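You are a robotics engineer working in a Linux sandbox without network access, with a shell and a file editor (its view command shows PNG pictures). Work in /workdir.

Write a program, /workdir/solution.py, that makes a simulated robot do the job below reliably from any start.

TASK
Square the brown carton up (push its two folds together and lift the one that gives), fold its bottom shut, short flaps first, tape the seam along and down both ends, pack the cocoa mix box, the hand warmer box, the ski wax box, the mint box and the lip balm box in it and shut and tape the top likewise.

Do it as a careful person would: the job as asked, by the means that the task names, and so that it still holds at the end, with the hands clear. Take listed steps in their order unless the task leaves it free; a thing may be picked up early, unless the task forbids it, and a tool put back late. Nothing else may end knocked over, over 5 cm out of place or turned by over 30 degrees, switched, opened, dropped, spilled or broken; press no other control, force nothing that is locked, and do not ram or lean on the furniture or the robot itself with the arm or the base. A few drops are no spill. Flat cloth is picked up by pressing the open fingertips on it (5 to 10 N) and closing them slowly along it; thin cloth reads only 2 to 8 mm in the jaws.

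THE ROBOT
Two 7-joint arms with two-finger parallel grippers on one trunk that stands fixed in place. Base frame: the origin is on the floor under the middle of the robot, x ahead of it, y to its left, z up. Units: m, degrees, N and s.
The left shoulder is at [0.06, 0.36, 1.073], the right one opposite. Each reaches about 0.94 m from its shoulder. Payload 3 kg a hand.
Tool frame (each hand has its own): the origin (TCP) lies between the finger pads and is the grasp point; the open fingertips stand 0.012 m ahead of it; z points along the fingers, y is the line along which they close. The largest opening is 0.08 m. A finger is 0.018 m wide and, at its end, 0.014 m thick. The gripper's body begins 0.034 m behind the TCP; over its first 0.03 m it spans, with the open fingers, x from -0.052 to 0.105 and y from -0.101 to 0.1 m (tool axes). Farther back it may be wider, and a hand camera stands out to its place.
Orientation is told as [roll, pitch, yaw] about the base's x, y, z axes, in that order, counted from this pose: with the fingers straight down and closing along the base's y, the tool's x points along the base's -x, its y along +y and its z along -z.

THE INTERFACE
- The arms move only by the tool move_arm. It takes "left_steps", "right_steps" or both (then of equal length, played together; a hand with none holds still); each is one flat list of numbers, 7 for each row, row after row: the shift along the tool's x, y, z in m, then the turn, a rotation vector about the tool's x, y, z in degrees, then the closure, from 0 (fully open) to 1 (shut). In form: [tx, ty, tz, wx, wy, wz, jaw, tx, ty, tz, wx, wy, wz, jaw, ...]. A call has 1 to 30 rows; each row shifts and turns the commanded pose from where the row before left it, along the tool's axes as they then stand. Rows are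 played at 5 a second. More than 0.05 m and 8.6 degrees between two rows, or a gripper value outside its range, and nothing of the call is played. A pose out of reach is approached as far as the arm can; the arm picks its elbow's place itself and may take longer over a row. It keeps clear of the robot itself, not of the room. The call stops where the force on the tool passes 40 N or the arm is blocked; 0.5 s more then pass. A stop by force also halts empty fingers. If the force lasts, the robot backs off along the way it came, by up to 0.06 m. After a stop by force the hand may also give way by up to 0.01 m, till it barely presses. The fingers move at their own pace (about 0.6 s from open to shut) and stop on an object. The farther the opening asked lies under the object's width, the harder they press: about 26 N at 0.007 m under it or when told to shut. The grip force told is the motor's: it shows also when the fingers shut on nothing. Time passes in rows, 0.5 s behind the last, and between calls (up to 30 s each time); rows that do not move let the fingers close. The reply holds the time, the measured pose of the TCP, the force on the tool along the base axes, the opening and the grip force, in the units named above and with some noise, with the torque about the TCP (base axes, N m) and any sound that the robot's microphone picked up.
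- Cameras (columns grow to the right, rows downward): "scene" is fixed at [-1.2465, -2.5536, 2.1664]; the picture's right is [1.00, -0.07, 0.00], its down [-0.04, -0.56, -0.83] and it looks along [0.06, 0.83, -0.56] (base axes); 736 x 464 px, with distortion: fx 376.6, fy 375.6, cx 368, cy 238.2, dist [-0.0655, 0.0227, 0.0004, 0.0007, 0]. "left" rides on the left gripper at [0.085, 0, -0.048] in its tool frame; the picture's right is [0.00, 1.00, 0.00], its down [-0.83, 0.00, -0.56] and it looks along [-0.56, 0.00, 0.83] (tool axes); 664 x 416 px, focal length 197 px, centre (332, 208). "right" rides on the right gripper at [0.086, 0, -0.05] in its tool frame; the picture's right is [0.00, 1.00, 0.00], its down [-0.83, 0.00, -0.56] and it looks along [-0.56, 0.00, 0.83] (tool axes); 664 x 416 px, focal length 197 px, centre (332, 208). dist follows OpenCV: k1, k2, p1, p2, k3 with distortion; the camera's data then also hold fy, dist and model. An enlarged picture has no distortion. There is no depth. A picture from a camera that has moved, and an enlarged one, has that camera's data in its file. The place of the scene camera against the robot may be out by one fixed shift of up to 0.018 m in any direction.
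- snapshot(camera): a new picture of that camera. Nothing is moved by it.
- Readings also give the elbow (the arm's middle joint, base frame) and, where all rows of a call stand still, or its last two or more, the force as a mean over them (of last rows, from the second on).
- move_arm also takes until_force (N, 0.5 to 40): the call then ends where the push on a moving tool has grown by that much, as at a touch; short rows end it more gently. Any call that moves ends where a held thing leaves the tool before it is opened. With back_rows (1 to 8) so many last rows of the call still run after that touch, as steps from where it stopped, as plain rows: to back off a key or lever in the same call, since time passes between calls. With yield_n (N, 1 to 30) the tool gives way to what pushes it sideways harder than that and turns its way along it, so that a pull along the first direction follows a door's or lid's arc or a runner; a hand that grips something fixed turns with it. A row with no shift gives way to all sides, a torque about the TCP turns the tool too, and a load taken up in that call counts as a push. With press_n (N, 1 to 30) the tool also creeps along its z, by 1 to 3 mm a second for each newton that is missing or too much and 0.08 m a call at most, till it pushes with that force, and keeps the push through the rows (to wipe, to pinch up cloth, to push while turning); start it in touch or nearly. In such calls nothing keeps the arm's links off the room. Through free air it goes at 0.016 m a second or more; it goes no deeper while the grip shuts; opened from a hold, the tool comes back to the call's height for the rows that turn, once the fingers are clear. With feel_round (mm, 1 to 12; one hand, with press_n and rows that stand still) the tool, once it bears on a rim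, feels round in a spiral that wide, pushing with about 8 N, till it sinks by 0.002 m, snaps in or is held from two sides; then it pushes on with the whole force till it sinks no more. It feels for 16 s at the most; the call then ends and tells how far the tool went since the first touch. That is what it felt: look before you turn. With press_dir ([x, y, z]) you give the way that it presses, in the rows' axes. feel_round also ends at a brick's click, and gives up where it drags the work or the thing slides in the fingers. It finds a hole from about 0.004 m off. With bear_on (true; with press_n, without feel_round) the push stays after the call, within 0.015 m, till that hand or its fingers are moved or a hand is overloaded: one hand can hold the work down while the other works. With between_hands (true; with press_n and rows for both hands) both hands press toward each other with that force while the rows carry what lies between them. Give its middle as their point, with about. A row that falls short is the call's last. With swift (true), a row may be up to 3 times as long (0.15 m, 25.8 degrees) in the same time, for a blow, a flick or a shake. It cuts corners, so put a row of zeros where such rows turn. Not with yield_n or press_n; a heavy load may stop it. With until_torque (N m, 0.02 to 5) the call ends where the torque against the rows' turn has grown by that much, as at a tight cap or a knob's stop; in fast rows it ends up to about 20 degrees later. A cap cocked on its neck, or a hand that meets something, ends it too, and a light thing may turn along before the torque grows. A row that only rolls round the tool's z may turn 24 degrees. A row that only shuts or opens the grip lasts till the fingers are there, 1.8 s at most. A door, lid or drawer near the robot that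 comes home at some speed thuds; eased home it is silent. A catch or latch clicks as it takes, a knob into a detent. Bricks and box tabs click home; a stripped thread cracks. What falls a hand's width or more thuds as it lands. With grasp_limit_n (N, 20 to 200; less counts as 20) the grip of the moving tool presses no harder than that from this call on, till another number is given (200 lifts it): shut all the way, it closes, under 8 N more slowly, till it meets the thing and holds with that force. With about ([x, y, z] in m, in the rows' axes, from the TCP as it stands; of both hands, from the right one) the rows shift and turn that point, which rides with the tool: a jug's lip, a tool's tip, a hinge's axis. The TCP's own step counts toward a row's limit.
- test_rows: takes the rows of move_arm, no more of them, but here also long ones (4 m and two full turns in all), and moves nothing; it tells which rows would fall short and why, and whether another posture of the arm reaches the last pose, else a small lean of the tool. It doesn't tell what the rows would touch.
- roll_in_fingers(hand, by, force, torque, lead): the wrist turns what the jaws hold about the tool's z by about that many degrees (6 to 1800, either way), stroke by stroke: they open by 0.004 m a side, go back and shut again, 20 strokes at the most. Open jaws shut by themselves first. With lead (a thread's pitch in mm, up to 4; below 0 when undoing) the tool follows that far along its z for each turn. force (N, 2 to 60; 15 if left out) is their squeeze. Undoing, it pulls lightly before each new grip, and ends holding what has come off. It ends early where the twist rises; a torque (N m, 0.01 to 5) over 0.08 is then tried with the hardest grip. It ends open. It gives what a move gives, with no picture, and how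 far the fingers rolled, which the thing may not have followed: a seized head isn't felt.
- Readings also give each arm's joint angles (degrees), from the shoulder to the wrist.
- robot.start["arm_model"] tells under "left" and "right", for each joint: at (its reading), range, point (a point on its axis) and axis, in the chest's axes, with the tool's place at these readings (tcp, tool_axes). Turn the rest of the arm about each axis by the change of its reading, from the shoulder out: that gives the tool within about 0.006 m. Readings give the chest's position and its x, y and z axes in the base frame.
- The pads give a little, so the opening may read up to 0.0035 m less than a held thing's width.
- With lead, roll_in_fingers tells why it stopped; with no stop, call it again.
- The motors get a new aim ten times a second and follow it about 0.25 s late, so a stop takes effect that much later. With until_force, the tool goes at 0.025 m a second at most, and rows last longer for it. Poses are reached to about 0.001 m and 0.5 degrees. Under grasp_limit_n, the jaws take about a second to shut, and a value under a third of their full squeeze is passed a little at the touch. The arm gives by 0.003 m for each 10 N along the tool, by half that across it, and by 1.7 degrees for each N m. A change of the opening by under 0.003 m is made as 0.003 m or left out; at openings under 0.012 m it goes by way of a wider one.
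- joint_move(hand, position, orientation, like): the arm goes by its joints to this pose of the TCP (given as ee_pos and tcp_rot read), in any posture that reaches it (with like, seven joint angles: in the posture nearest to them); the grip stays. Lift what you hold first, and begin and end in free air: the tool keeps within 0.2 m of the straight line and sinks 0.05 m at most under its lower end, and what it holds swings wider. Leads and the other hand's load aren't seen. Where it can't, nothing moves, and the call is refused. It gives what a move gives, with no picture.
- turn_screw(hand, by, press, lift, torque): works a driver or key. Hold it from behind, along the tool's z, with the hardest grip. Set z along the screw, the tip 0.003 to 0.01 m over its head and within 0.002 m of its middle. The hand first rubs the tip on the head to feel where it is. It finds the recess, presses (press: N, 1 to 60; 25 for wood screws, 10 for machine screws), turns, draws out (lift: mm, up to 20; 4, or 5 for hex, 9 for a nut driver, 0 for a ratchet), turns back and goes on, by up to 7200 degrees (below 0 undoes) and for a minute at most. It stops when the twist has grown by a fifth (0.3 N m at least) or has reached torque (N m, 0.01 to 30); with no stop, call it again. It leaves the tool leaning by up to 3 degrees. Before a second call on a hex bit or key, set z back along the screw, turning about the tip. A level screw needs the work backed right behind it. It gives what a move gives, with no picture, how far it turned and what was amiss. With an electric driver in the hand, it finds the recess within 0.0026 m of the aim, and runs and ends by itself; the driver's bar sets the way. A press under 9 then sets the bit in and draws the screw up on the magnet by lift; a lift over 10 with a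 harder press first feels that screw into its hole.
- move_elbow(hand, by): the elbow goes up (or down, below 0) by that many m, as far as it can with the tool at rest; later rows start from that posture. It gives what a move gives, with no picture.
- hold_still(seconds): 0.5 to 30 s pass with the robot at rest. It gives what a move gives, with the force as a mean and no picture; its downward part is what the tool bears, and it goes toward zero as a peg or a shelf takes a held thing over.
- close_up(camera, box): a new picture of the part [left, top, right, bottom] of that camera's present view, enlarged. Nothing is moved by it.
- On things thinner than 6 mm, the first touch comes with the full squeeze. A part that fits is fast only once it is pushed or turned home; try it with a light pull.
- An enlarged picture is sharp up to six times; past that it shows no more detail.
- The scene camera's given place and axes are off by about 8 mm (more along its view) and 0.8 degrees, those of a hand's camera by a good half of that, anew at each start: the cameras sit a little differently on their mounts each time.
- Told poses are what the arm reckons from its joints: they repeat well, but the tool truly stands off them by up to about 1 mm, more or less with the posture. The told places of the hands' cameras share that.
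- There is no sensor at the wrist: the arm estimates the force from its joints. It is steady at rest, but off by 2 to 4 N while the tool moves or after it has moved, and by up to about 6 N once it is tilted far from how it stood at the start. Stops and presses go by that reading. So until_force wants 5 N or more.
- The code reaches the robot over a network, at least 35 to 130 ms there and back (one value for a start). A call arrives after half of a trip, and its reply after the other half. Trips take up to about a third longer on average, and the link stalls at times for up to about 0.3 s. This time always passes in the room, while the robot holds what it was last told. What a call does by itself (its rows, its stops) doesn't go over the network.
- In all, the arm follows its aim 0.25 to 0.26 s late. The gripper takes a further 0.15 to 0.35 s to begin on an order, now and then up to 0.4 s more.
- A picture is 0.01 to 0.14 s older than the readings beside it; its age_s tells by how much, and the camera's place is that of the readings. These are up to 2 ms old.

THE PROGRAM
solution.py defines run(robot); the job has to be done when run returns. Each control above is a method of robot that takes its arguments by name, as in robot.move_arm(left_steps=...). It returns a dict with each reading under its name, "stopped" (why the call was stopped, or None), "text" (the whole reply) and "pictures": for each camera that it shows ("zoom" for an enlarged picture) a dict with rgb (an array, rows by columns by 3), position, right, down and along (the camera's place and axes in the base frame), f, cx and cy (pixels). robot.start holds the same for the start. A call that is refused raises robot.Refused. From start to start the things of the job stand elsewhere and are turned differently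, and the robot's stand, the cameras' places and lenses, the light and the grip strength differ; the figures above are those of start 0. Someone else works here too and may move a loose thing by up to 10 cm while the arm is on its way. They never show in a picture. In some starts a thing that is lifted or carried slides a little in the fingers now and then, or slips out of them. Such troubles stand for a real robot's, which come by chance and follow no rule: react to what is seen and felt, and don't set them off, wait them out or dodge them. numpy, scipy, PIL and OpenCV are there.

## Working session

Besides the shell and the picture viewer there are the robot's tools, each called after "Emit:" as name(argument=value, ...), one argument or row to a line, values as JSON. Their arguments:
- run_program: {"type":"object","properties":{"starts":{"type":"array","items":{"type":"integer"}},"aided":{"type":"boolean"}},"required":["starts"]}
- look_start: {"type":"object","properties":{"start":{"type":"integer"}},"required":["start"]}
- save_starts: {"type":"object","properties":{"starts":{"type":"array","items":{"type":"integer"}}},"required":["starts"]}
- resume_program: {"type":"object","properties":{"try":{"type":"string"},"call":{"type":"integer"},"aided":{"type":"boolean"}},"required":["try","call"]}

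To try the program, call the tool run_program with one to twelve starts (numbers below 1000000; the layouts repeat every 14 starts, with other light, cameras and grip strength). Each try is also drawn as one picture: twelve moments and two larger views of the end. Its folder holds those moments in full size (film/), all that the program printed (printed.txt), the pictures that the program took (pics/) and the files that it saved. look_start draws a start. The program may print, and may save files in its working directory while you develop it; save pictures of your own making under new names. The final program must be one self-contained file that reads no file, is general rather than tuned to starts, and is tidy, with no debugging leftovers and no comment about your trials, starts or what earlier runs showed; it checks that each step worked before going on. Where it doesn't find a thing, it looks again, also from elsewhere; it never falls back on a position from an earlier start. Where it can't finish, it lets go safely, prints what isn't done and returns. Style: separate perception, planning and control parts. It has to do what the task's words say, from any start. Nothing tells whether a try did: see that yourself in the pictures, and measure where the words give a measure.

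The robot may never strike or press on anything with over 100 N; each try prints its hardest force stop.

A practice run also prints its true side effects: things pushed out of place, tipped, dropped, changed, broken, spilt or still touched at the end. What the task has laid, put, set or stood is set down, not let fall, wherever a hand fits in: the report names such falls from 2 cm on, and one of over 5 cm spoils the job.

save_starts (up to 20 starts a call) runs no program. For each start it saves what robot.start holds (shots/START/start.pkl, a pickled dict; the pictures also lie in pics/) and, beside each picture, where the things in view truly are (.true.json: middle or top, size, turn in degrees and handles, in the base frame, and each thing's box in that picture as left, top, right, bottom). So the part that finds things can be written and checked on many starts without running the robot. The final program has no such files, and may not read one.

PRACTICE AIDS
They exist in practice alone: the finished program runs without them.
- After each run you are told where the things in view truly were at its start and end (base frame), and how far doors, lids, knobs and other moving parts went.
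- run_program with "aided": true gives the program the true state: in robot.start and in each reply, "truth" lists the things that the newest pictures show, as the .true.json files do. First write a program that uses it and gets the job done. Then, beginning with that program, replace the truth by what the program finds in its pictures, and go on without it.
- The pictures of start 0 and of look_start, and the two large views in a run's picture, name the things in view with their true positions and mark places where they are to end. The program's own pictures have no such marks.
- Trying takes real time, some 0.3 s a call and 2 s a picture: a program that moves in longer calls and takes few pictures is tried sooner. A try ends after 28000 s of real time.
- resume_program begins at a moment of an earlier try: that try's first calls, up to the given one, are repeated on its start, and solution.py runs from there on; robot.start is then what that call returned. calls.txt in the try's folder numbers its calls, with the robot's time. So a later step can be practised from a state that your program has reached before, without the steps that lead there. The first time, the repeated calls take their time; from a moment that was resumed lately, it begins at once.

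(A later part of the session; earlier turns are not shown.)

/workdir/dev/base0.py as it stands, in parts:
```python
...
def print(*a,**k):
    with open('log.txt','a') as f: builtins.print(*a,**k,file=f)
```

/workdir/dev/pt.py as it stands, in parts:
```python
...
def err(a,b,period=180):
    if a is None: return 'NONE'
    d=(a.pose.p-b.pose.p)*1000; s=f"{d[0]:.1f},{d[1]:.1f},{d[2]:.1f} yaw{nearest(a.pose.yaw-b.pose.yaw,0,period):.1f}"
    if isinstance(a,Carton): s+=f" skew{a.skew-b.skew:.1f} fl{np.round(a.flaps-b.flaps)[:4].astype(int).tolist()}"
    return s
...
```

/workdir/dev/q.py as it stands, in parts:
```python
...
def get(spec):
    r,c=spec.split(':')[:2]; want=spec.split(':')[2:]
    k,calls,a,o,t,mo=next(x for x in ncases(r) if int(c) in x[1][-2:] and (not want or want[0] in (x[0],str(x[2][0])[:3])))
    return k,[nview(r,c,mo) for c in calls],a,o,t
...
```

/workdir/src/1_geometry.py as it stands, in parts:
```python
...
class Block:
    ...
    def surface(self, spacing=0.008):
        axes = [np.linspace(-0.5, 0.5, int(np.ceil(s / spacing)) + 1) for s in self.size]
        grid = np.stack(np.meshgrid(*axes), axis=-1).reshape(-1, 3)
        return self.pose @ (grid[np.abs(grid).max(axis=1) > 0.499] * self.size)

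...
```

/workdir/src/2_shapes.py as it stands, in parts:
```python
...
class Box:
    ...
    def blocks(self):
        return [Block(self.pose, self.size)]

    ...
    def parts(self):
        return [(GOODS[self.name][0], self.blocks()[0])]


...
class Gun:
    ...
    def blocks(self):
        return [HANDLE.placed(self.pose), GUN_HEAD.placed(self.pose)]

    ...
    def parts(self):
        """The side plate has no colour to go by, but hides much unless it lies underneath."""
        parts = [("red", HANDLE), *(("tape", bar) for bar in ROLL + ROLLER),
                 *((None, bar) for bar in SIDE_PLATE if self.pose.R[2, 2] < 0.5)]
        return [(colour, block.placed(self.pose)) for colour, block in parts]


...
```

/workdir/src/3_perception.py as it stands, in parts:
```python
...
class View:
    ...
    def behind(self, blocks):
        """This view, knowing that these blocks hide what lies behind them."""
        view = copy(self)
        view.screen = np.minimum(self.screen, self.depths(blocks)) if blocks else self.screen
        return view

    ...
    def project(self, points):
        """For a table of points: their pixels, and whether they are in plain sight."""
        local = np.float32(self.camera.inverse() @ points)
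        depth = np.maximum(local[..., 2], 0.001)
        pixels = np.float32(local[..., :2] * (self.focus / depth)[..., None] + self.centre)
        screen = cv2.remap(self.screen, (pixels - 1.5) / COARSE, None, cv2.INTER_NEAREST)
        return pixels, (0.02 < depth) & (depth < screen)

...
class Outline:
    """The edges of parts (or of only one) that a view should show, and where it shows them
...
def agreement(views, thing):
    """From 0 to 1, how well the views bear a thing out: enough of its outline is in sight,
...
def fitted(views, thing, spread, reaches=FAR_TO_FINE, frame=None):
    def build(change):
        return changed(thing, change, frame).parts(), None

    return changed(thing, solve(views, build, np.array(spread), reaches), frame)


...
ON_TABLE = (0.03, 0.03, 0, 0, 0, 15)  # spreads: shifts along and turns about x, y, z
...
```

Emit:
run_program(
  starts=[1046,1022,1028,1005,1057,1059,1044],
  aided=true,
)

```text
start 1046: the program ran to its end; ended at 1008 s after 439 calls; force stops 2, the hardest at 44 N; side effects: none; picture: runs/086_start1046/film.png
truly, at the start (base frame, m): brown carton middle [0.675, -0.023, 0.742], turned -92.0 degrees; cocoa mix box middle [0.814, 0.254, 0.758], turned 174.0 degrees; brown carton inside top [0.631, -0.021, 0.818], turned -92.0 degrees; hand warmer box middle [0.706, 0.267, 0.758], turned -96.0 degrees; ski wax box middle [0.68, 0.14, 0.754], turned -4.0 degrees; mint box middle [0.592, -0.378, 0.752], turned 150.0 degrees; lip balm box middle [0.851, -0.339, 0.751], turned -61.0 degrees; brown carton back bottom flap middle [0.581, -0.169, 0.751], turned to 0.0 degrees (shut 90.0, open 0.0); brown carton back wall middle [0.67, -0.172, 0.751], turned to 178.0 degrees (shut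 90.0, open 0.0); brown carton left bottom flap middle [0.591, 0.016, 0.748], turned to 0.0 degrees (shut 90.0, open 0.0); brown carton left wall middle [0.676, 0.013, 0.748], turned to 2.0 degrees (shut 90.0, open 0.0); brown carton back top flap middle [0.759, -0.175, 0.751], turned to 0.0 degrees (shut 90.0, open 0.0); brown carton front bottom flap middle [0.586, -0.019, 0.742], turned to 0.0 degrees (shut 90.0, open 0.0); brown carton left top flap middle [0.761, 0.01, 0.748], turned to 0.0 degrees (shut 90.0, open 0.0)
truly, at the end (base frame, m): brown carton middle [0.689, 0.017, 0.792], turned -14.0 degrees; cocoa mix box middle [0.703, -0.078, 0.765], turned 11.0 degrees; hand warmer box middle [0.722, -0.07, 0.801], turned -173.0 degrees; ski wax box middle [0.633, -0.067, 0.793], turned 1.0 degrees; mint box middle [0.592, -0.049, 0.787], turned 166.0 degrees; lip balm box middle [0.686, -0.057, 0.841], turned 16.0 degrees; brown carton back top flap middle [0.643, -0.168, 0.853], turned to -74.7 degrees (shut 90.0, open 0.0); brown carton front top flap middle [0.698, 0.053, 0.854], turned to -72.9 degrees (shut 90.0, open 0.0); brown carton left top flap middle [0.594, -0.039, 0.858], turned to 61.1 degrees (shut 90.0, open 0.0); red tape gun middle [0.755, -0.499, 0.769], turned 3.0 degrees; brown carton back wall middle [0.652, -0.132, 0.792], turned to 89.9 degrees (shut 90.0, open 0.0); brown carton left wall middle [0.562, -0.031, 0.792], turned to 90.1 degrees (shut 90.0, open 0.0); brown carton right top flap middle [0.751, -0.077, 0.864], turned to 49.2 degrees (shut 90.0, open 0.0)
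truly, parts that move: brown carton back bottom flap turns from 90 (shut) to 0 (open) degrees: 0 at the start, -125.2 to 90.3 on the way, 90 at the end; brown carton back wall turns from 90 (shut) to 0 (open) degrees: 178 at the start, 45 to 178 on the way, 89.9 at the end; brown carton left bottom flap turns from 90 (shut) to 0 (open) degrees: 0 at the start, 0 to 104.8 on the way, 89.7 at the end; brown carton left wall turns from 90 (shut) to 0 (open) degrees: 2 at the start, 2 to 135 on the way, 90.1 at the end; brown carton back top flap turns from 90 (shut) to 0 (open) degrees: 0 at the start, -124.8 to 2.3 on the way, -74.7 at the end; brown carton front bottom flap turns from 90 (shut) to 0 (open) degrees: 0 at the start, -120.2 to 90.5 on the way, 90 at the end; brown carton left top flap turns from 90 (shut) to 0 (open) degrees: 0 at the start, -3.7 to 102.9 on the way, 61.1 at the end; brown carton front top flap turns from 90 (shut) to 0 (open) degrees: 0 at the start, -122.1 to 1.4 on the way, -72.9 at the end
Trying to pack the lip balm box: stopped in row 8 (right hand): the force on the tool passed its limit at 42 N (the readings are from after the stop); the commanded pose is now the measured one.
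Trying to pack the lip balm box: stopped in row 8 (right hand): the force on the tool passed its limit at 44 N (the readings are from after the stop); the commanded pose is now the measured one.
Trying to pack the lip balm box: the lip balm box cannot be handled where it lies.
Trying to fold the short top flaps: the short flaps have not stayed folded.
Trying to fold the short top flaps: the short flaps have not stayed folded.
Trying to fold the short top flaps: the short flaps have not stayed folded.
Trying to fold the short top flaps: the short flaps have not stayed folded.
Trying to fold the short top flaps: the short flaps have not stayed folded.
Not done: fold the short top flaps; fold the long top flaps; tape the top; put the tape gun back from the top.

start 1022: the program ran to its end; ended at 989 s after 438 calls; force stops 0; side effects: cocoa mix box was let fall 2 cm into its place; ski wax box was let fall 3 cm into its place; picture: runs/086_start1022/film.png
truly, at the start (base frame, m): cocoa mix box middle [0.782, 0.184, 0.758], turned -2.0 degrees; brown carton inside top [0.693, 0.007, 0.818], turned -111.0 degrees; hand warmer box middle [0.761, 0.281, 0.758], turned 7.0 degrees; ski wax box middle [0.648, 0.172, 0.754], turned 171.0 degrees; mint box middle [0.682, -0.379, 0.752], turned -148.0 degrees; lip balm box middle [0.856, -0.367, 0.751], turned 16.0 degrees; brown carton right wall middle [0.667, -0.182, 0.744], turned to 2.0 degrees (shut 90.0, open 0.0); brown carton right bottom flap middle [0.588, -0.151, 0.744], turned to -0.0 degrees (shut 90.0, open 0.0); brown carton right top flap middle [0.746, -0.213, 0.744], turned to -0.0 degrees (shut 90.0, open 0.0); brown carton back wall middle [0.68, -0.149, 0.751], turned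 to 178.0 degrees (shut 90.0, open 0.0); brown carton back bottom flap middle [0.597, -0.116, 0.751], turned to 0.0 degrees (shut 90.0, open 0.0); brown carton back top flap middle [0.762, -0.181, 0.751], turned to 0.0 degrees (shut 90.0, open 0.0); red tape gun middle [0.739, -0.514, 0.769], turned 6.0 degrees; brown carton left bottom flap middle [0.668, 0.054, 0.748], turned to 0.0 degrees (shut 90.0, open 0.0); brown carton front bottom flap middle [0.652, 0.023, 0.742], turned to 0.0 degrees (shut 90.0, open 0.0); brown carton front top flap middle [0.817, -0.042, 0.742], turned to 0.0 degrees (shut 90.0, open 0.0)
truly, at the end (base frame, m): brown carton middle [0.687, 0.014, 0.792], turned -15.0 degrees; red tape gun middle [0.748, -0.514, 0.769], turned 7.0 degrees; brown carton back top flap middle [0.659, -0.098, 0.843], turned to 90.3 degrees (shut 90.0, open 0.0); brown carton front top flap middle [0.677, -0.023, 0.843], turned to 90.3 degrees (shut 90.0, open 0.0); brown carton back wall middle [0.649, -0.135, 0.792], turned to 91.1 degrees (shut 90.0, open 0.0); brown carton left top flap middle [0.597, -0.041, 0.839], turned to 90.0 degrees (shut 90.0, open 0.0); brown carton left wall middle [0.56, -0.031, 0.792], turned to 88.9 degrees (shut 90.0, open 0.0); brown carton right top flap middle [0.739, -0.08, 0.839], turned to 90.0 degrees (shut 90.0, open 0.0)
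truly, parts that move: brown carton right wall turns from 90 (shut) to 0 (open) degrees: 2 at the start, 2 to 90.1 on the way, 88.9 at the end; brown carton right bottom flap turns from 90 (shut) to 0 (open) degrees: -0 at the start, -0 to 103.1 on the way, 89.7 at the end; brown carton right top flap turns from 90 (shut) to 0 (open) degrees: -0 at the start, -0 to 98.6 on the way, 90 at the end; brown carton back wall turns from 90 (shut) to 0 (open) degrees: 178 at the start, 45 to 178 on the way, 91.1 at the end; brown carton back bottom flap turns from 90 (shut) to 0 (open) degrees: 0 at the start, -121.6 to 90.3 on the way, 90 at the end; brown carton back top flap turns from 90 (shut) to 0 (open) degrees: 0 at the start, -121 to 90.3 on the way, 90.3 at the end; brown carton left bottom flap turns from 90 (shut) to 0 (open) degrees: 0 at the start, 0 to 100.9 on the way, 89.7 at the end; brown carton front bottom flap turns from 90 (shut) to 0 (open) degrees: 0 at the start, -123.6 to 90.4 on the way, 90 at the end

start 1028: the program ran to its end; ended at 977 s after 446 calls; force stops 1, the hardest at 40 N; side effects: ski wax box was let fall 3 cm into its place; picture: runs/086_start1028/film.png
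truly, at the start (base frame, m): cocoa mix box middle [0.863, 0.242, 0.758], turned 4.0 degrees; brown carton inside top [0.669, 0.093, 0.818], turned -106.0 degrees; hand warmer box middle [0.725, 0.287, 0.758], turned 5.0 degrees; ski wax box middle [0.594, 0.288, 0.754], turned 97.0 degrees; mint box middle [0.751, -0.291, 0.752], turned 48.0 degrees; lip balm box middle [0.892, -0.194, 0.751], turned -94.0 degrees; brown carton left bottom flap middle [0.641, 0.138, 0.748], turned to 0.0 degrees (shut 90.0, open 0.0); brown carton right bottom flap middle [0.579, -0.074, 0.744], turned to -0.0 degrees (shut 90.0, open 0.0); brown carton back wall middle [0.67, -0.064, 0.751], turned to 178.0 degrees (shut 90.0, open 0.0); brown carton front bottom flap middle [0.627, 0.105, 0.742], turned to 0.0 degrees (shut 90.0, open 0.0); brown carton back bottom flap middle [0.585, -0.039, 0.751], turned to 0.0 degrees (shut 90.0, open 0.0); brown carton left wall middle [0.722, 0.114, 0.748], turned to 2.0 degrees (shut 90.0, open 0.0); brown carton back top flap middle [0.756, -0.089, 0.751], turned to 0.0 degrees (shut 90.0, open 0.0); red tape gun middle [0.711, -0.431, 0.769], turned 5.0 degrees; brown carton left top flap middle [0.804, 0.09, 0.748], turned to 0.0 degrees (shut 90.0, open 0.0); brown carton front top flap middle [0.798, 0.055, 0.742], turned to 0.0 degrees (shut 90.0, open 0.0)
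truly, at the end (base frame, m): brown carton middle [0.684, 0.011, 0.792], turned -14.0 degrees; red tape gun middle [0.712, -0.431, 0.769], turned 5.0 degrees; brown carton back top flap middle [0.662, -0.102, 0.843], turned to 90.3 degrees (shut 90.0, open 0.0); brown carton back wall middle [0.653, -0.139, 0.792], turned to 92.0 degrees (shut 90.0, open 0.0); brown carton front top flap middle [0.675, -0.026, 0.843], turned to 90.3 degrees (shut 90.0, open 0.0); brown carton left top flap middle [0.597, -0.045, 0.839], turned to 90.0 degrees (shut 90.0, open 0.0); brown carton left wall middle [0.56, -0.037, 0.792], turned to 88.0 degrees (shut 90.0, open 0.0)
truly, parts that move: brown carton left bottom flap turns from 90 (shut) to 0 (open) degrees: 0 at the start, 0 to 103.1 on the way, 89.7 at the end; brown carton right bottom flap turns from 90 (shut) to 0 (open) degrees: -0 at the start, -0 to 101.6 on the way, 89.7 at the end; brown carton back wall turns from 90 (shut) to 0 (open) degrees: 178 at the start, 45 to 178 on the way, 92 at the end; brown carton front bottom flap turns from 90 (shut) to 0 (open) degrees: 0 at the start, -121.4 to 90.4 on the way, 90 at the end; brown carton back bottom flap turns from 90 (shut) to 0 (open) degrees: 0 at the start, -124.7 to 90.3 on the way, 90 at the end; brown carton left wall turns from 90 (shut) to 0 (open) degrees: 2 at the start, 2 to 135 on the way, 88 at the end; brown carton back top flap turns from 90 (shut) to 0 (open) degrees: 0 at the start, -125.8 to 90.3 on the way, 90.3 at the end; brown carton left top flap turns from 90 (shut) to 0 (open) degrees: 0 at the start, 0 to 100.1 on the way, 90 at the end
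Trying to make room for the carton: the mint box is not in the fingers.
Trying to pack the mint box: stopped in row 5 (right hand): the held thing left the tool; the commanded pose is now the measured one.

start 1005: the program ran to its end; ended at 922 s after 401 calls; force stops 0; side effects: ski wax box was let fall 3 cm into its place; picture: runs/086_start1005/film.png
truly, at the start (base frame, m): cocoa mix box middle [0.89, 0.333, 0.758], turned 73.0 degrees; brown carton inside top [0.692, 0.081, 0.818], turned -106.0 degrees; hand warmer box middle [0.629, 0.368, 0.758], turned 169.0 degrees; ski wax box middle [0.637, 0.256, 0.754], turned -30.0 degrees; mint box middle [0.682, -0.296, 0.752], turned 27.0 degrees; lip balm box middle [0.855, -0.244, 0.751], turned -109.0 degrees; brown carton back bottom flap middle [0.608, -0.051, 0.751], turned to 0.0 degrees (shut 90.0, open 0.0); brown carton back wall middle [0.694, -0.076, 0.751], turned to 178.0 degrees (shut 90.0, open 0.0); brown carton left bottom flap middle [0.663, 0.126, 0.748], turned to 0.0 degrees (shut 90.0, open 0.0); brown carton front bottom flap middle [0.65, 0.093, 0.742], turned to 0.0 degrees (shut 90.0, open 0.0); brown carton left wall middle [0.745, 0.102, 0.748], turned to 2.0 degrees (shut 90.0, open 0.0); brown carton back top flap middle [0.779, -0.1, 0.751], turned to 0.0 degrees (shut 90.0, open 0.0); brown carton left top flap middle [0.826, 0.079, 0.748], turned to 0.0 degrees (shut 90.0, open 0.0); red tape gun middle [0.713, -0.423, 0.769], turned -2.0 degrees; brown carton front top flap middle [0.821, 0.044, 0.742], turned to 0.0 degrees (shut 90.0, open 0.0)
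truly, at the end (base frame, m): brown carton middle [0.686, 0.01, 0.792], turned -13.0 degrees; red tape gun middle [0.712, -0.423, 0.769], turned -1.0 degrees; brown carton back top flap middle [0.66, -0.103, 0.843], turned to 90.3 degrees (shut 90.0, open 0.0); brown carton back wall middle [0.652, -0.14, 0.792], turned to 90.1 degrees (shut 90.0, open 0.0); brown carton front top flap middle [0.678, -0.027, 0.843], turned to 90.3 degrees (shut 90.0, open 0.0); brown carton left top flap middle [0.597, -0.048, 0.839], turned to 90.0 degrees (shut 90.0, open 0.0); brown carton left wall middle [0.56, -0.04, 0.792], turned to 89.9 degrees (shut 90.0, open 0.0); brown carton right top flap middle [0.741, -0.082, 0.839], turned to 90.0 degrees (shut 90.0, open 0.0)
truly, parts that move: brown carton back bottom flap turns from 90 (shut) to 0 (open) degrees: 0 at the start, -124.7 to 90.3 on the way, 90 at the end; brown carton back wall turns from 90 (shut) to 0 (open) degrees: 178 at the start, 45 to 178 on the way, 90.1 at the end; brown carton left bottom flap turns from 90 (shut) to 0 (open) degrees: 0 at the start, 0 to 103.8 on the way, 89.7 at the end; brown carton front bottom flap turns from 90 (shut) to 0 (open) degrees: 0 at the start, -120.4 to 90.5 on the way, 90 at the end; brown carton left wall turns from 90 (shut) to 0 (open) degrees: 2 at the start, 2 to 135 on the way, 89.9 at the end; brown carton back top flap turns from 90 (shut) to 0 (open) degrees: 0 at the start, -127.7 to 90.3 on the way, 90.3 at the end; brown carton left top flap turns from 90 (shut) to 0 (open) degrees: 0 at the start, 0 to 102.6 on the way, 90 at the end; brown carton front top flap turns from 90 (shut) to 0 (open) degrees: 0 at the start, -119.2 to 90.5 on the way, 90.3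 at the end

start 1057: the program ran to its end; ended at 1080 s after 466 calls; force stops 0; side effects: cocoa mix box was let fall 2 cm into its place; ski wax box was let fall 3 cm into its place; picture: runs/086_start1057/film.png
truly, at the start (base frame, m): cocoa mix box middle [0.813, 0.282, 0.758], turned -103.0 degrees; brown carton inside top [0.666, 0.018, 0.818], turned -108.0 degrees; hand warmer box middle [0.639, 0.277, 0.758], turned -156.0 degrees; ski wax box middle [0.701, 0.181, 0.754], turned 1.0 degrees; mint box middle [0.604, -0.312, 0.752], turned 21.0 degrees; lip balm box middle [0.898, -0.24, 0.751], turned -64.0 degrees; brown carton back wall middle [0.661, -0.138, 0.751], turned to 178.0 degrees (shut 90.0, open 0.0); brown carton back top flap middle [0.746, -0.166, 0.751], turned to 0.0 degrees (shut 90.0, open 0.0); brown carton back bottom flap middle [0.577, -0.111, 0.751], turned to 0.0 degrees (shut 90.0, open 0.0); brown carton front top flap middle [0.793, -0.024, 0.742], turned to 0.0 degrees (shut 90.0, open 0.0); brown carton left wall middle [0.719, 0.037, 0.748], turned to 2.0 degrees (shut 90.0, open 0.0); brown carton front bottom flap middle [0.624, 0.032, 0.742], turned to 0.0 degrees (shut 90.0, open 0.0); brown carton left bottom flap middle [0.638, 0.064, 0.748], turned to 0.0 degrees (shut 90.0, open 0.0); brown carton left top flap middle [0.8, 0.011, 0.748], turned to 0.0 degrees (shut 90.0, open 0.0); red tape gun middle [0.744, -0.477, 0.769], turned -12.0 degrees
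truly, at the end (base frame, m): brown carton middle [0.681, 0.014, 0.792], turned -14.0 degrees; red tape gun middle [0.747, -0.478, 0.769], turned -12.0 degrees; brown carton back top flap middle [0.658, -0.099, 0.843], turned to 90.3 degrees (shut 90.0, open 0.0); brown carton back wall middle [0.649, -0.136, 0.792], turned to 92.1 degrees (shut 90.0, open 0.0); brown carton front top flap middle [0.672, -0.023, 0.843], turned to 90.3 degrees (shut 90.0, open 0.0); brown carton left top flap middle [0.594, -0.042, 0.839], turned to 90.0 degrees (shut 90.0, open 0.0); brown carton left wall middle [0.557, -0.033, 0.792], turned to 87.9 degrees (shut 90.0, open 0.0); brown carton right top flap middle [0.736, -0.08, 0.839], turned to 90.0 degrees (shut 90.0, open 0.0)
truly, parts that move: brown carton back wall turns from 90 (shut) to 0 (open) degrees: 178 at the start, 45 to 178 on the way, 92.1 at the end; brown carton back top flap turns from 90 (shut) to 0 (open) degrees: 0 at the start, -126.1 to 90.3 on the way, 90.3 at the end; brown carton back bottom flap turns from 90 (shut) to 0 (open) degrees: 0 at the start, -125.5 to 90.3 on the way, 90 at the end; brown carton front top flap turns from 90 (shut) to 0 (open) degrees: 0 at the start, -123.2 to 90.4 on the way, 90.3 at the end; brown carton left wall turns from 90 (shut) to 0 (open) degrees: 2 at the start, 2 to 135 on the way, 87.9 at the end; brown carton front bottom flap turns from 90 (shut) to 0 (open) degrees: 0 at the start, -121.1 to 90.4 on the way, 90 at the end; brown carton left bottom flap turns from 90 (shut) to 0 (open) degrees: 0 at the start, 0 to 102.9 on the way, 89.7 at the end; brown carton left top flap turns from 90 (shut) to 0 (open) degrees: 0 at the start, 0 to 102.6 on the way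, 90 at the end
Trying to spread the long top flaps: the long flaps have not stayed spread.
Trying to spread the long top flaps: the long flaps have not stayed spread.
Trying to spread the long top flaps: the long flaps have not stayed spread.

start 1059: the program ran to its end; ended at 930 s after 428 calls; force stops 0; side effects: cocoa mix box was let fall 3 cm into its place; ski wax box was let fall 3 cm into its place; picture: runs/086_start1059/film.png
truly, at the start (base frame, m): cocoa mix box middle [0.899, 0.164, 0.758], turned 90.0 degrees; brown carton inside top [0.672, 0.02, 0.818], turned -93.0 degrees; hand warmer box middle [0.608, 0.223, 0.758], turned -82.0 degrees; ski wax box middle [0.784, 0.203, 0.754], turned -53.0 degrees; mint box middle [0.711, -0.298, 0.752], turned 3.0 degrees; lip balm box middle [0.838, -0.31, 0.751], turned 138.0 degrees; brown carton back bottom flap middle [0.62, -0.127, 0.751], turned to 0.0 degrees (shut 90.0, open 0.0); brown carton left bottom flap middle [0.634, 0.057, 0.748], turned to 0.0 degrees (shut 90.0, open 0.0); brown carton back wall middle [0.709, -0.132, 0.751], turned to 178.0 degrees (shut 90.0, open 0.0); brown carton front bottom flap middle [0.628, 0.022, 0.742], turned to 0.0 degrees (shut 90.0, open 0.0); brown carton left wall middle [0.719, 0.053, 0.748], turned to 2.0 degrees (shut 90.0, open 0.0); brown carton back top flap middle [0.797, -0.137, 0.751], turned to 0.0 degrees (shut 90.0, open 0.0); red tape gun middle [0.716, -0.468, 0.769], turned 11.0 degrees; brown carton left top flap middle [0.803, 0.048, 0.748], turned to 0.0 degrees (shut 90.0, open 0.0)
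truly, at the end (base frame, m): brown carton middle [0.683, 0.016, 0.792], turned -15.0 degrees; red tape gun middle [0.729, -0.464, 0.769], turned 13.0 degrees; brown carton back top flap middle [0.657, -0.096, 0.843], turned to 90.3 degrees (shut 90.0, open 0.0); brown carton front top flap middle [0.674, -0.021, 0.843], turned to 90.3 degrees (shut 90.0, open 0.0); brown carton left top flap middle [0.594, -0.039, 0.839], turned to 90.0 degrees (shut 90.0, open 0.0); brown carton back wall middle [0.647, -0.133, 0.792], turned to 91.4 degrees (shut 90.0, open 0.0); brown carton left wall middle [0.557, -0.03, 0.792], turned to 88.6 degrees (shut 90.0, open 0.0); brown carton right top flap middle [0.736, -0.078, 0.839], turned to 90.0 degrees (shut 90.0, open 0.0)
truly, parts that move: brown carton back bottom flap turns from 90 (shut) to 0 (open) degrees: 0 at the start, -127.9 to 90.3 on the way, 90 at the end; brown carton left bottom flap turns from 90 (shut) to 0 (open) degrees: 0 at the start, 0 to 103.3 on the way, 89.7 at the end; brown carton back wall turns from 90 (shut) to 0 (open) degrees: 178 at the start, 45 to 178 on the way, 91.4 at the end; brown carton front bottom flap turns from 90 (shut) to 0 (open) degrees: 0 at the start, -118.5 to 90.4 on the way, 90 at the end; brown carton left wall turns from 90 (shut) to 0 (open) degrees: 2 at the start, 2 to 135 on the way, 88.6 at the end; brown carton back top flap turns from 90 (shut) to 0 (open) degrees: 0 at the start, -122.6 to 90.3 on the way, 90.3 at the end; brown carton left top flap turns from 90 (shut) to 0 (open) degrees: 0 at the start, 0 to 100.8 on the way, 90 at the end; brown carton front top flap turns from 90 (shut) to 0 (open) degrees: 0 at the start, -121.7 to 90.4 on the way, 90.3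 at the end

start 1044: the program ran to its end; ended at 944 s after 421 calls; force stops 1, the hardest at 40 N; side effects: cocoa mix box was let fall 2 cm into its place; ski wax box was let fall 2 cm into its place; picture: runs/086_start1044/film.png
truly, at the start (base frame, m): brown carton middle [0.75, -0.045, 0.742], turned -90.0 degrees; cocoa mix box middle [0.772, 0.151, 0.758], turned -81.0 degrees; brown carton inside top [0.705, -0.045, 0.818], turned -90.0 degrees; hand warmer box middle [0.749, 0.282, 0.758], turned -86.0 degrees; ski wax box middle [0.61, 0.178, 0.754], turned -111.0 degrees; mint box middle [0.69, -0.38, 0.752], turned 4.0 degrees; lip balm box middle [0.832, -0.359, 0.751], turned 32.0 degrees; brown carton back bottom flap middle [0.661, -0.195, 0.751], turned to 0.0 degrees (shut 90.0, open 0.0); brown carton back wall middle [0.75, -0.195, 0.751], turned to 178.0 degrees (shut 90.0, open 0.0); red tape gun middle [0.744, -0.501, 0.769], turned 2.0 degrees; brown carton left bottom flap middle [0.665, -0.01, 0.748], turned to 0.0 degrees (shut 90.0, open 0.0); brown carton left wall middle [0.75, -0.01, 0.748], turned to 2.0 degrees (shut 90.0, open 0.0); brown carton front bottom flap middle [0.661, -0.045, 0.742], turned to 0.0 degrees (shut 90.0, open 0.0); brown carton back top flap middle [0.839, -0.195, 0.751], turned to 0.0 degrees (shut 90.0, open 0.0); brown carton left top flap middle [0.835, -0.01, 0.748], turned to 0.0 degrees (shut 90.0, open 0.0)
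truly, at the end (base frame, m): brown carton middle [0.686, 0.016, 0.792], turned -13.0 degrees; red tape gun middle [0.746, -0.498, 0.769], turned 3.0 degrees; brown carton back top flap middle [0.66, -0.097, 0.843], turned to 90.3 degrees (shut 90.0, open 0.0); brown carton front top flap middle [0.677, -0.022, 0.843], turned to 90.3 degrees (shut 90.0, open 0.0); brown carton back wall middle [0.651, -0.134, 0.792], turned to 90.1 degrees (shut 90.0, open 0.0); brown carton left top flap middle [0.597, -0.043, 0.839], turned to 90.0 degrees (shut 90.0, open 0.0); brown carton left wall middle [0.559, -0.034, 0.792], turned to 89.9 degrees (shut 90.0, open 0.0); brown carton right top flap middle [0.74, -0.076, 0.839], turned to 90.0 degrees (shut 90.0, open 0.0)
truly, parts that move: brown carton back bottom flap turns from 90 (shut) to 0 (open) degrees: 0 at the start, -128 to 90.3 on the way, 90 at the end; brown carton back wall turns from 90 (shut) to 0 (open) degrees: 178 at the start, 45 to 178 on the way, 90.1 at the end; brown carton left bottom flap turns from 90 (shut) to 0 (open) degrees: 0 at the start, 0 to 102.6 on the way, 89.7 at the end; brown carton left wall turns from 90 (shut) to 0 (open) degrees: 2 at the start, 2 to 135 on the way, 89.9 at the end; brown carton front bottom flap turns from 90 (shut) to 0 (open) degrees: 0 at the start, -117 to 90.5 on the way, 90 at the end; brown carton back top flap turns from 90 (shut) to 0 (open) degrees: 0 at the start, -123.8 to 90.3 on the way, 90.3 at the end; brown carton left top flap turns from 90 (shut) to 0 (open) degrees: 0 at the start, 0 to 102.5 on the way, 90 at the end; brown carton front top flap turns from 90 (shut) to 0 (open) degrees: 0 at the start, -121.4 to 90.5 on the way, 90.3 at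 the end
Trying to pack the cocoa mix box: the cocoa mix box is not in the fingers.
```

```bash
cd /workdir; cat > dev/f.sh <<'E'
#!/bin/bash
sed 's/ [bflr][BT]-*[0-9]*//g; s/ q\[[^]]*\]//g; s/ stops so far: [0-9]*, the hardest at [0-9]* N//; s/ l wall[0-9]*//; s/ *\[6[0-9]*,[-0-9]*,[78][0-9]*\][-0-9]*\/[0-9]*//' | cut -c1-${1:-150}
E
chmod +x dev/f.sh; sed -n '/== pack the cocoa/,/== fold the short top/p' runs/086_start1046/log.txt | grep "==\|see \|stopped\|let_go>grip\|TROUB" | dev/f.sh | head -60
```

```text
== pack the cocoa mix box (call 204, t 469.4)
   see box [207]: cocoa mix box[812,254,757] yaw-6.4 tilt0 ag0.97  
   see held [215]: cocoa mix box[682,-82,927] yaw11.2 tilt32 ag0.97 moved[-2,0,1][0,-2,0]  
   see there [215]: True  
  219 t502.7 let_go>grip l[709,-76,818]F[0,2,3]w60.1
   see box [221]: cocoa mix box[693,-81,770] yaw11.3 tilt2 ag0.98 MOVED 0.009 2 OFF[1,2,5]-1 fl0  
== pack the hand warmer box (call 223, t 510.6)
   see box [225]: hand warmer box[706,269,757] yaw84.0 tilt0 ag0.98  
   see held [232]: hand warmer box[698,-78,946] yaw12.4 tilt0 ag0.92 moved[0,0,1][0,0,0]  
   see there [232]: True  
  236 t533.5 let_go>grip l[700,-78,817]F[-2,1,0]w59.8
   see box [238]: hand warmer box[693,-68,757] yaw97.2 tilt0 ag0.76 MOVED 0.052 85 OFF[-6,10,-44]85 fl0  
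== pack the ski wax box (call 238, t 535.9)
   see box [240]: ski wax box[615,174,753] yaw-150.7 tilt0 ag0.97  
   see held [248]: ski wax box[653,-70,957] yaw-168.1 tilt20 ag0.91 moved[0,0,1][0,0,0]  
   see there [248]: True  
  252 t581.0 let_go>grip l[627,-76,841]F[0,0,0]w53.1
   see box [254]: ski wax box[594,-64,753] yaw12.9 tilt0 ag0.73 MOVED 0.072 179 OFF[-59,5,-78]1 fl0  
== pack the mint box (call 256, t 591.4)
   see box [258]: mint box[591,-378,751] yaw150.0 tilt0 ag0.97  
   see held [265]: mint box[629,-42,938] yaw-168.8 tilt38 ag0.96 moved[0,0,-2][0,-3,0]  
   see there [265]: True  
  269 t617.0 let_go>grip r[613,-44,824]F[-2,-2,0]w54.2
   see box [271]: mint box[615,-45,779] yaw0.0 tilt90 ag0.83 OFF[16,1,-8]-4 fl0  
== pack the lip balm box (call 271, t 619.4)
   see box [274]: lip balm box[852,-339,750] yaw119.3 tilt0 ag0.97  
   see held [281]: lip balm box[673,-69,949] yaw11.2 tilt20 ag0.96 moved[0,0,1][0,0,0]  
   see there [281]: False  
   see carton [283, 284]: standing[672,-57,739] yaw-14.2 skew0.4 [-73,-73,2,-2,90,90,90,90] ag0.77 MOVED 0.012 1  
  287 t657.1 pack r[688,-67,831]F[-1,-2,2]w39.3 stopped in row 8 (right hand): the force on the tool passed its limit at 42 N (the readings are from a
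TROUBLE pack the lip balm box stopped in row 8 (right hand): the force on the tool passed its limit at 42 N (the readings are from after the stop); th
== recover (call 287)
   see held [292]: lip balm box[817,-338,799] yaw-89.4 tilt14 ag0.81 moved[-11,1,9][0,13,0] OFF[1,4,-8]-0 fl0  
  294 t671.1 let_go>grip r[814,-360,758]F[-2,0,-2]w62.2
   see box [296]: lip balm box[815,-347,752] yaw-91.2 tilt8 ag0.96 OFF[1,7,1]-0 fl0  
   see carton [298, 299]: standing[672,-57,739] yaw-13.8 skew-0.2 [-73,-73,2,-2,90,90,90,90] ag0.80  
   see gun [301, 302]: tape gun[902,-542,768] yaw2.5 tilt0 ag0.90  
   see box [301, 302]: lip balm box[815,-353,750] yaw-92.4 tilt0 ag0.80  
== pack the lip balm box (call 302, t 680.9)
   see box [304]: lip balm box[815,-352,750] yaw-91.4 tilt0 ag0.88  
   see held [311]: lip balm box[685,-67,951] yaw12.0 tilt21 ag0.95 moved[2,0,2][0,1,-1]  
   see there [311]: True  
  314 t708.2 pack r[686,-66,831]F[-2,-2,4]w39.3 stopped in row 8 (right hand): the force on the tool passed its limit at 44 N (the readings are from a
TROUBLE pack the lip balm box stopped in row 8 (right hand): the force on the tool passed its limit at 44 N (the readings are from after the stop); th
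== recover (call 314)
   see held [319]: lip balm box[813,-336,796] yaw-99.3 tilt12 ag0.81 moved[-14,-3,5][4,11,-10] OFF[-2,7,-8]0 fl0  
  321 t722.6 let_go>grip r[820,-361,762]F[-1,-3,-1]w76.2
   see box [323]: lip balm box[821,-357,750] yaw102.3 tilt0 ag0.97 MOVED 0.013 168  
   see carton [325, 326]: standing[672,-57,739] yaw-13.8 skew-0.2 [-73,-73,2,-2,90,90,90,90] ag0.81  
   see gun [328, 329]: tape gun[902,-542,768] yaw2.7 tilt0 ag0.89  
   see box [328, 329]: lip balm box[686,-506,777] yaw0.0 tilt90 ag0.81 MOVED 0.202 90 OFF[-134,-149,26]78 fl0  
== pack the lip balm box (call 329, t 731.7)
   see box [331]: None  NOTFOUND lip balm box
   see box [333, 334]: lip balm box[820,-356,750] yaw104.4 tilt0 ag0.84 MOVED 0.202 91  
TROUBLE pack the lip balm box the lip balm box cannot be handled where it lies
== recover (call 334)
   see carton [336, 337]: standing[672,-57,739] yaw-13.8 skew-0.3 [-73,-73,2,-2,90,90,90,90] ag0.80  
   see gun [339, 340]: tape gun[902,-543,768] yaw2.4 tilt0 ag0.87  
   see box [339, 340]: lip balm box[821,-356,750] yaw100.6 tilt0 ag0.82  
== pack the lip balm box (call 340, t 751.4)
```

```bash
cd /workdir; sed -n '/^# ---- Packing/,/^def grasp_to_move/p' src/4_planning.py | head -150
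```

```text
# ---- Packing: all in the frame of the carton ----

def slots(packed, name):
    """The places where a box would lie firm and under the rim, the usual one first. Each is
    the pose of the middle of its underside, with x pointing to the nearer end wall."""
    size = np.array(GOODS[name][1])
    usual_x, usual_y, usual_yaw = STACKS[name]
    others = np.vstack([skin(box, 0.005) for box in packed.values()] or [[0, 0, -1]])
    steps = product(np.arange(-0.12, 0.121, 0.006), np.arange(-0.048, 0.05, 0.006),
                    (0, -27, -54, 27, 63))
    for dx, dy, dyaw in sorted(steps, key=lambda step: np.hypot(*step[:2]) + abs(step[2]) / 2000):
        x = usual_x + dx
        floor = level(x, usual_y + dy, FLOOR, nearest(usual_yaw + dyaw, 180 * (x < 0), 180))
        if (np.abs(floor @ (CUBE * size))[:, :2] > (INNER_LENGTH / 2, INNER_WIDTH / 2)).any():
            continue
        points = floor.inverse() @ others
        under = points[(np.abs(points[:, :2]) < size[:2] / 2 + 0.001).all(axis=1)]
        height = under[:, 2].max(initial=0)
        support = under[under[:, 2] > height - 0.005, :2]
        firm = height == 0 or min(*support.max(axis=0), *-support.min(axis=0)) > 0.008
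        if firm and FLOOR + height + size[2] < RIM:
            yield floor + height * Z


def setting_down(packed, slot, held):
    """The best pose in which to let go of a box that is held at a pose in the tool frame,
    and how far it would then still be above its slot.

    The hand is wider than the carton and stops at its rim. A box that has to go deeper is
    therefore tilted, so that one end touches down, and settles about that edge.
    """
    length, width, height = held.size
    panels = Carton(Pose(), "standing").bent([4, 5, 6, 7], 90).blocks()
    walls = panels[:4] + [panels[4 + number] for number in SHORT_FLAPS]
    others = [box.blocks()[0] for box in packed.values()]
    beside = [block for block in others if block.corners()[:, 2].max() > slot.p[2] + 0.006]
    points = skin(held)
    options = [(np.inf, None, np.inf)]
    for pitch in (10, 5, 15, 0, 20):
        box = Pose(R=tool(pitch=pitch)) @ held.pose
        end = -1 if box.R[2, 0] > 0 else 1
        edge = box @ (end * length / 2, 0, -height / 2)
        pose = slot @ Pose(end * length / 2 * X - edge, tool(pitch=pitch), width + RELEASE_PLAY)
        if clearance(pose @ points, walls + beside) < 0.001:
            continue
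        cloud = hand_points(pose)
        for short in np.arange(-0.002, 0.02, 0.002):
            way = np.vstack([cloud + (short + up) * Z for up in (0, 0.025, 0.05)])
            if clearance(way, walls + others) > 0.004:
                tilt = np.degrees(np.arcsin(abs(box.R[2, 0])))
                options.append((short + tilt * 4e-5, pose + short * Z, short))
                break
    return min(options, key=lambda option: option[0])[1:]


def slot_and_grips(packed, name):
    """A slot for a box, and the hand's poses on it from which it can be set down there."""
    length, width, height = GOODS[name][1]
    choices = [(0, -lean) for lean in (0, -10, 10, -20)]
    choices += [(length / 2 - 0.016, -lean) for lean in (0, 10, 18, 25, 31, 37)]
    for slot in islice(slots(packed, name), 200):
        ranked = []
        for offset, pitch in choices:
            grip = Pose((offset, 0, height / 2 - GRASP_DEPTH), tool(pitch=pitch), width + PICK_PLAY)
            short = setting_down(packed, slot, Box(name, grip.inverse()))[1]
            if short < 0.012:
                ranked.append((short + 5e-5 * abs(pitch) + 0.02 * offset, grip))
        if ranked:
            return slot, [grip for _, grip in sorted(ranked, key=lambda entry: entry[0])]
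    raise Trouble(f"there is no place for the {name} in the carton")


@lru_cache(maxsize=None)
def usual_grips():
    """By name, the grips that the boxes need if all of them go where they usually do."""
    packed, grips = {}, {}
    for name, (_, size) in GOODS.items():
        slot, grips[name] = slot_and_grips(packed, name)
        packed[name] = Box(name, slot + size[2] / 2 * Z)
    return grips


def is_inside(box):
    low, high = np.sort(box.blocks()[0].corners(), axis=0)[[0, -1]]
    return (np.maximum(-low, high) < (SEAM_END + 0.004, INNER_WIDTH / 2 + 0.008, RIM + 0.004)).all()


# ---- Grasping a box ----

def is_free(scene, hand, pose, blocks, margin):
    """Whether a hand can come straight down to a pose."""
    if (not all(in_reach(hand, pose + up * Z) for up in (0, 0.12))
            or any(np.less(pose.apart(other), (0.13, 20)).all() for other in scene.missed)):
        return False
    cloud = np.vstack([hand_points(pose), forearm_points(hand, pose)])
    return (cloud[:, 2].min() > scene.table + 0.002
            and all(clearance(cloud + up * Z, blocks) > margin for up in (0, 0.03, 0.06, 0.1)))


def hand_for(point):
    return "left" if point[1] > WORK_PLACE[1] else "right"


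def grasp_to_pack(scene, box, grips, margin=0.004):
    """The best free one of these grips: the hand's pose, and the box in its tool frame."""
    if not box.lies_flat():
        return None
    blocks = scene.blocks(without=[box.name])
    for grip, half_turn in product(grips, (0, 180)):
        pose = box.upright() @ level(yaw=half_turn) @ grip
        if is_free(scene, hand_for(box.pose.p), pose, blocks, margin):
            return pose, Box(box.name, grip.inverse())
    return None


# ---- Moving a box to where it is out of the way and can be grasped ----

def any_grasps(scene, box):
    """The free grasps of a box that lies on any face, the plainest first: the hand's pose,
    and the box in its tool frame once the jaws have turned it into line."""
    blocks, options = scene.blocks(without=[box.name]), []
    for frame in QUARTER_TURNS:
        length, width, height = np.abs(box.size @ frame)
        if (box.pose.R @ frame)[2, 2] < 0.7 or width > FULL_GAP - PICK_PLAY:
            continue
        for end, pitch, askew in product((0, 1, -1), range(-45, 46, 15), (0, 13, -13, 25, -25)):
            spot = (end * max(length / 2 - 0.016, 0), 0, height / 2 - GRASP_DEPTH)
            span = (width + 2 * FINGER_HALF * abs(sin(askew))) / cos(askew)
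            gap = min(span + PICK_PLAY, FULL_GAP)
            grasp, grip = (Pose(R=frame) @ Pose(spot, tool(yaw, pitch), gap) for yaw in (askew, 0))
            options.append((20 * abs(end) + abs(pitch) + 3 * abs(askew), box.pose @ grasp, grip))
    for _, grasp, grip in sorted(options, key=lambda option: option[0]):
        if (is_free(scene, hand_for(box.pose.p), grasp, blocks, 0.005)
                and clearance(grasp @ palm_points(), box.blocks()) > 0.005):
            yield grasp, Box(box.name, grip.inverse())


def laying_down(scene, hand, held, old, is_good):
    """The hand's pose that lays its box at a good place near its old one, on the same face.
    For a box that does not lie flat, a place is good where it can be pushed over."""
    stance = max(QUARTER_TURNS, key=lambda frame: frame[2] @ old.R[2])
    gap = np.abs(held.pose.R[1]) @ held.size + PICK_PLAY
    blocks = scene.blocks(without=[held.name])
    faces = Block(Pose(), held.size).surface(0.012)
    (near, far), (right, left) = WORK_AREA
    places = [level(x, y, scene.table + np.abs(stance[2]) @ held.size / 2, yaw) @ Pose(R=stance)
              for x in np.arange(near + 0.035, far - 0.08, 0.025)
              for y in np.arange(right, left, 0.025) if hand_for((x, y)) == hand
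              for yaw in range(0, 360, 30)]
    grip = held.pose.inverse().with_gap(min(gap, FULL_GAP))
```

```bash
cd /workdir/dev; SC=1.15 python3 q.py 86_1046:238 86_1046:254 86_1046:271 86_1046:329:lip; cat > /tmp/h.py <<'E'
import sys; sys.path.insert(0,'/workdir/dev')
from q import *
for spec in sys.argv[1:]:
    k,V,a,o,t=get(spec); S=a[1]; V=[v.behind(S.blocks(without=[t.name])) for v in V]
    for nm,b in (('true',t),('fit',fitted(V,t,ON_TABLE)),('old',S.loose[t.name]),('found',o)):
      print(spec,nm,'err',err(b,t),'ag',round(agreement(V,b),2),end=' ')
      for v in V[-2:]:
        O=Outline(v,b.parts(),0.006)
        if len(O.numbers)<5: continue
        pts=b.blocks()[0].surface(0.004); pts=pts[pts[:,2]>pts[:,2].max()-0.001]
        px,ok=v.project(pts[None]); px=px[0][ok[0]].round().astype(int)
        H,S_,Vv=[c[px[:,1],px[:,0]] for c in v.hsv]; s=S_>0.3
        print(v.hand,len(O.numbers),O.whole,'conf',O.confirmed.mean().round(2),'col',(O.inside>-0.1).mean().round(2),*(['hue',np.percentile(H[s],[10,50,90]).round(),'sat',np.percentile(S_[s],[10,50,90]).round(2),'val',np.percentile(Vv[s],[10,50,90]).round(2)] if s.any() else []),end='')
      print()
E
python3 /tmp/h.py 86_1046:238
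```

```text
86_1046:238 box now [693. -68. 757.] vs run 0.0,0.0,0.0 yaw0.0 vs true -5.8,10.0,-43.6 yaw85.2 ag 0.39 0.7s
86_1046:254 box now [594. -64. 753.] vs run 0.0,0.0,0.0 yaw0.0 vs true -59.2,5.5,-77.6 yaw0.9 ag 0.36 0.6s
86_1046:271 box now [615. -45. 779.] vs run 0.0,0.0,0.0 yaw0.0 vs true 15.9,0.7,-7.6 yaw-4.0 ag 0.45 0.6s
86_1046:329:lip box now [ 686. -506.  777.] vs run 0.0,0.0,0.0 yaw0.0 vs true -133.9,-148.8,25.9 yaw78.0 ag 0.6 1.0s
86_1046:238 true err 0.0,0.0,0.0 yaw0.0 ag 0.46 left 79 94 conf 0.47 col 0.87 hue [14. 16. 19.] sat [0.45 0.78 0.84] val [0.68 0.96 0.98]
86_1046:238 fit err -12.1,-3.7,0.0 yaw-2.4 ag 0.5 left 94 94 conf 0.51 col 0.87 hue [13. 16. 22.] sat [0.47 0.76 0.89] val [0.24 0.96 0.98]
86_1046:238 old err 0.4,0.6,6.8 yaw-0.2 ag 0.59 left 94 94 conf 0.61 col 0.89 hue [14. 16. 20.] sat [0.52 0.79 0.87] val [0.41 0.96 0.98]
86_1046:238 found err -5.8,10.0,-43.6 yaw85.2 ag 0.76 left 44 94 conf 0.8 col 0.98 hue [12. 18. 28.] sat [0.78 0.87 0.97] val [0.06 0.14 0.44]
```

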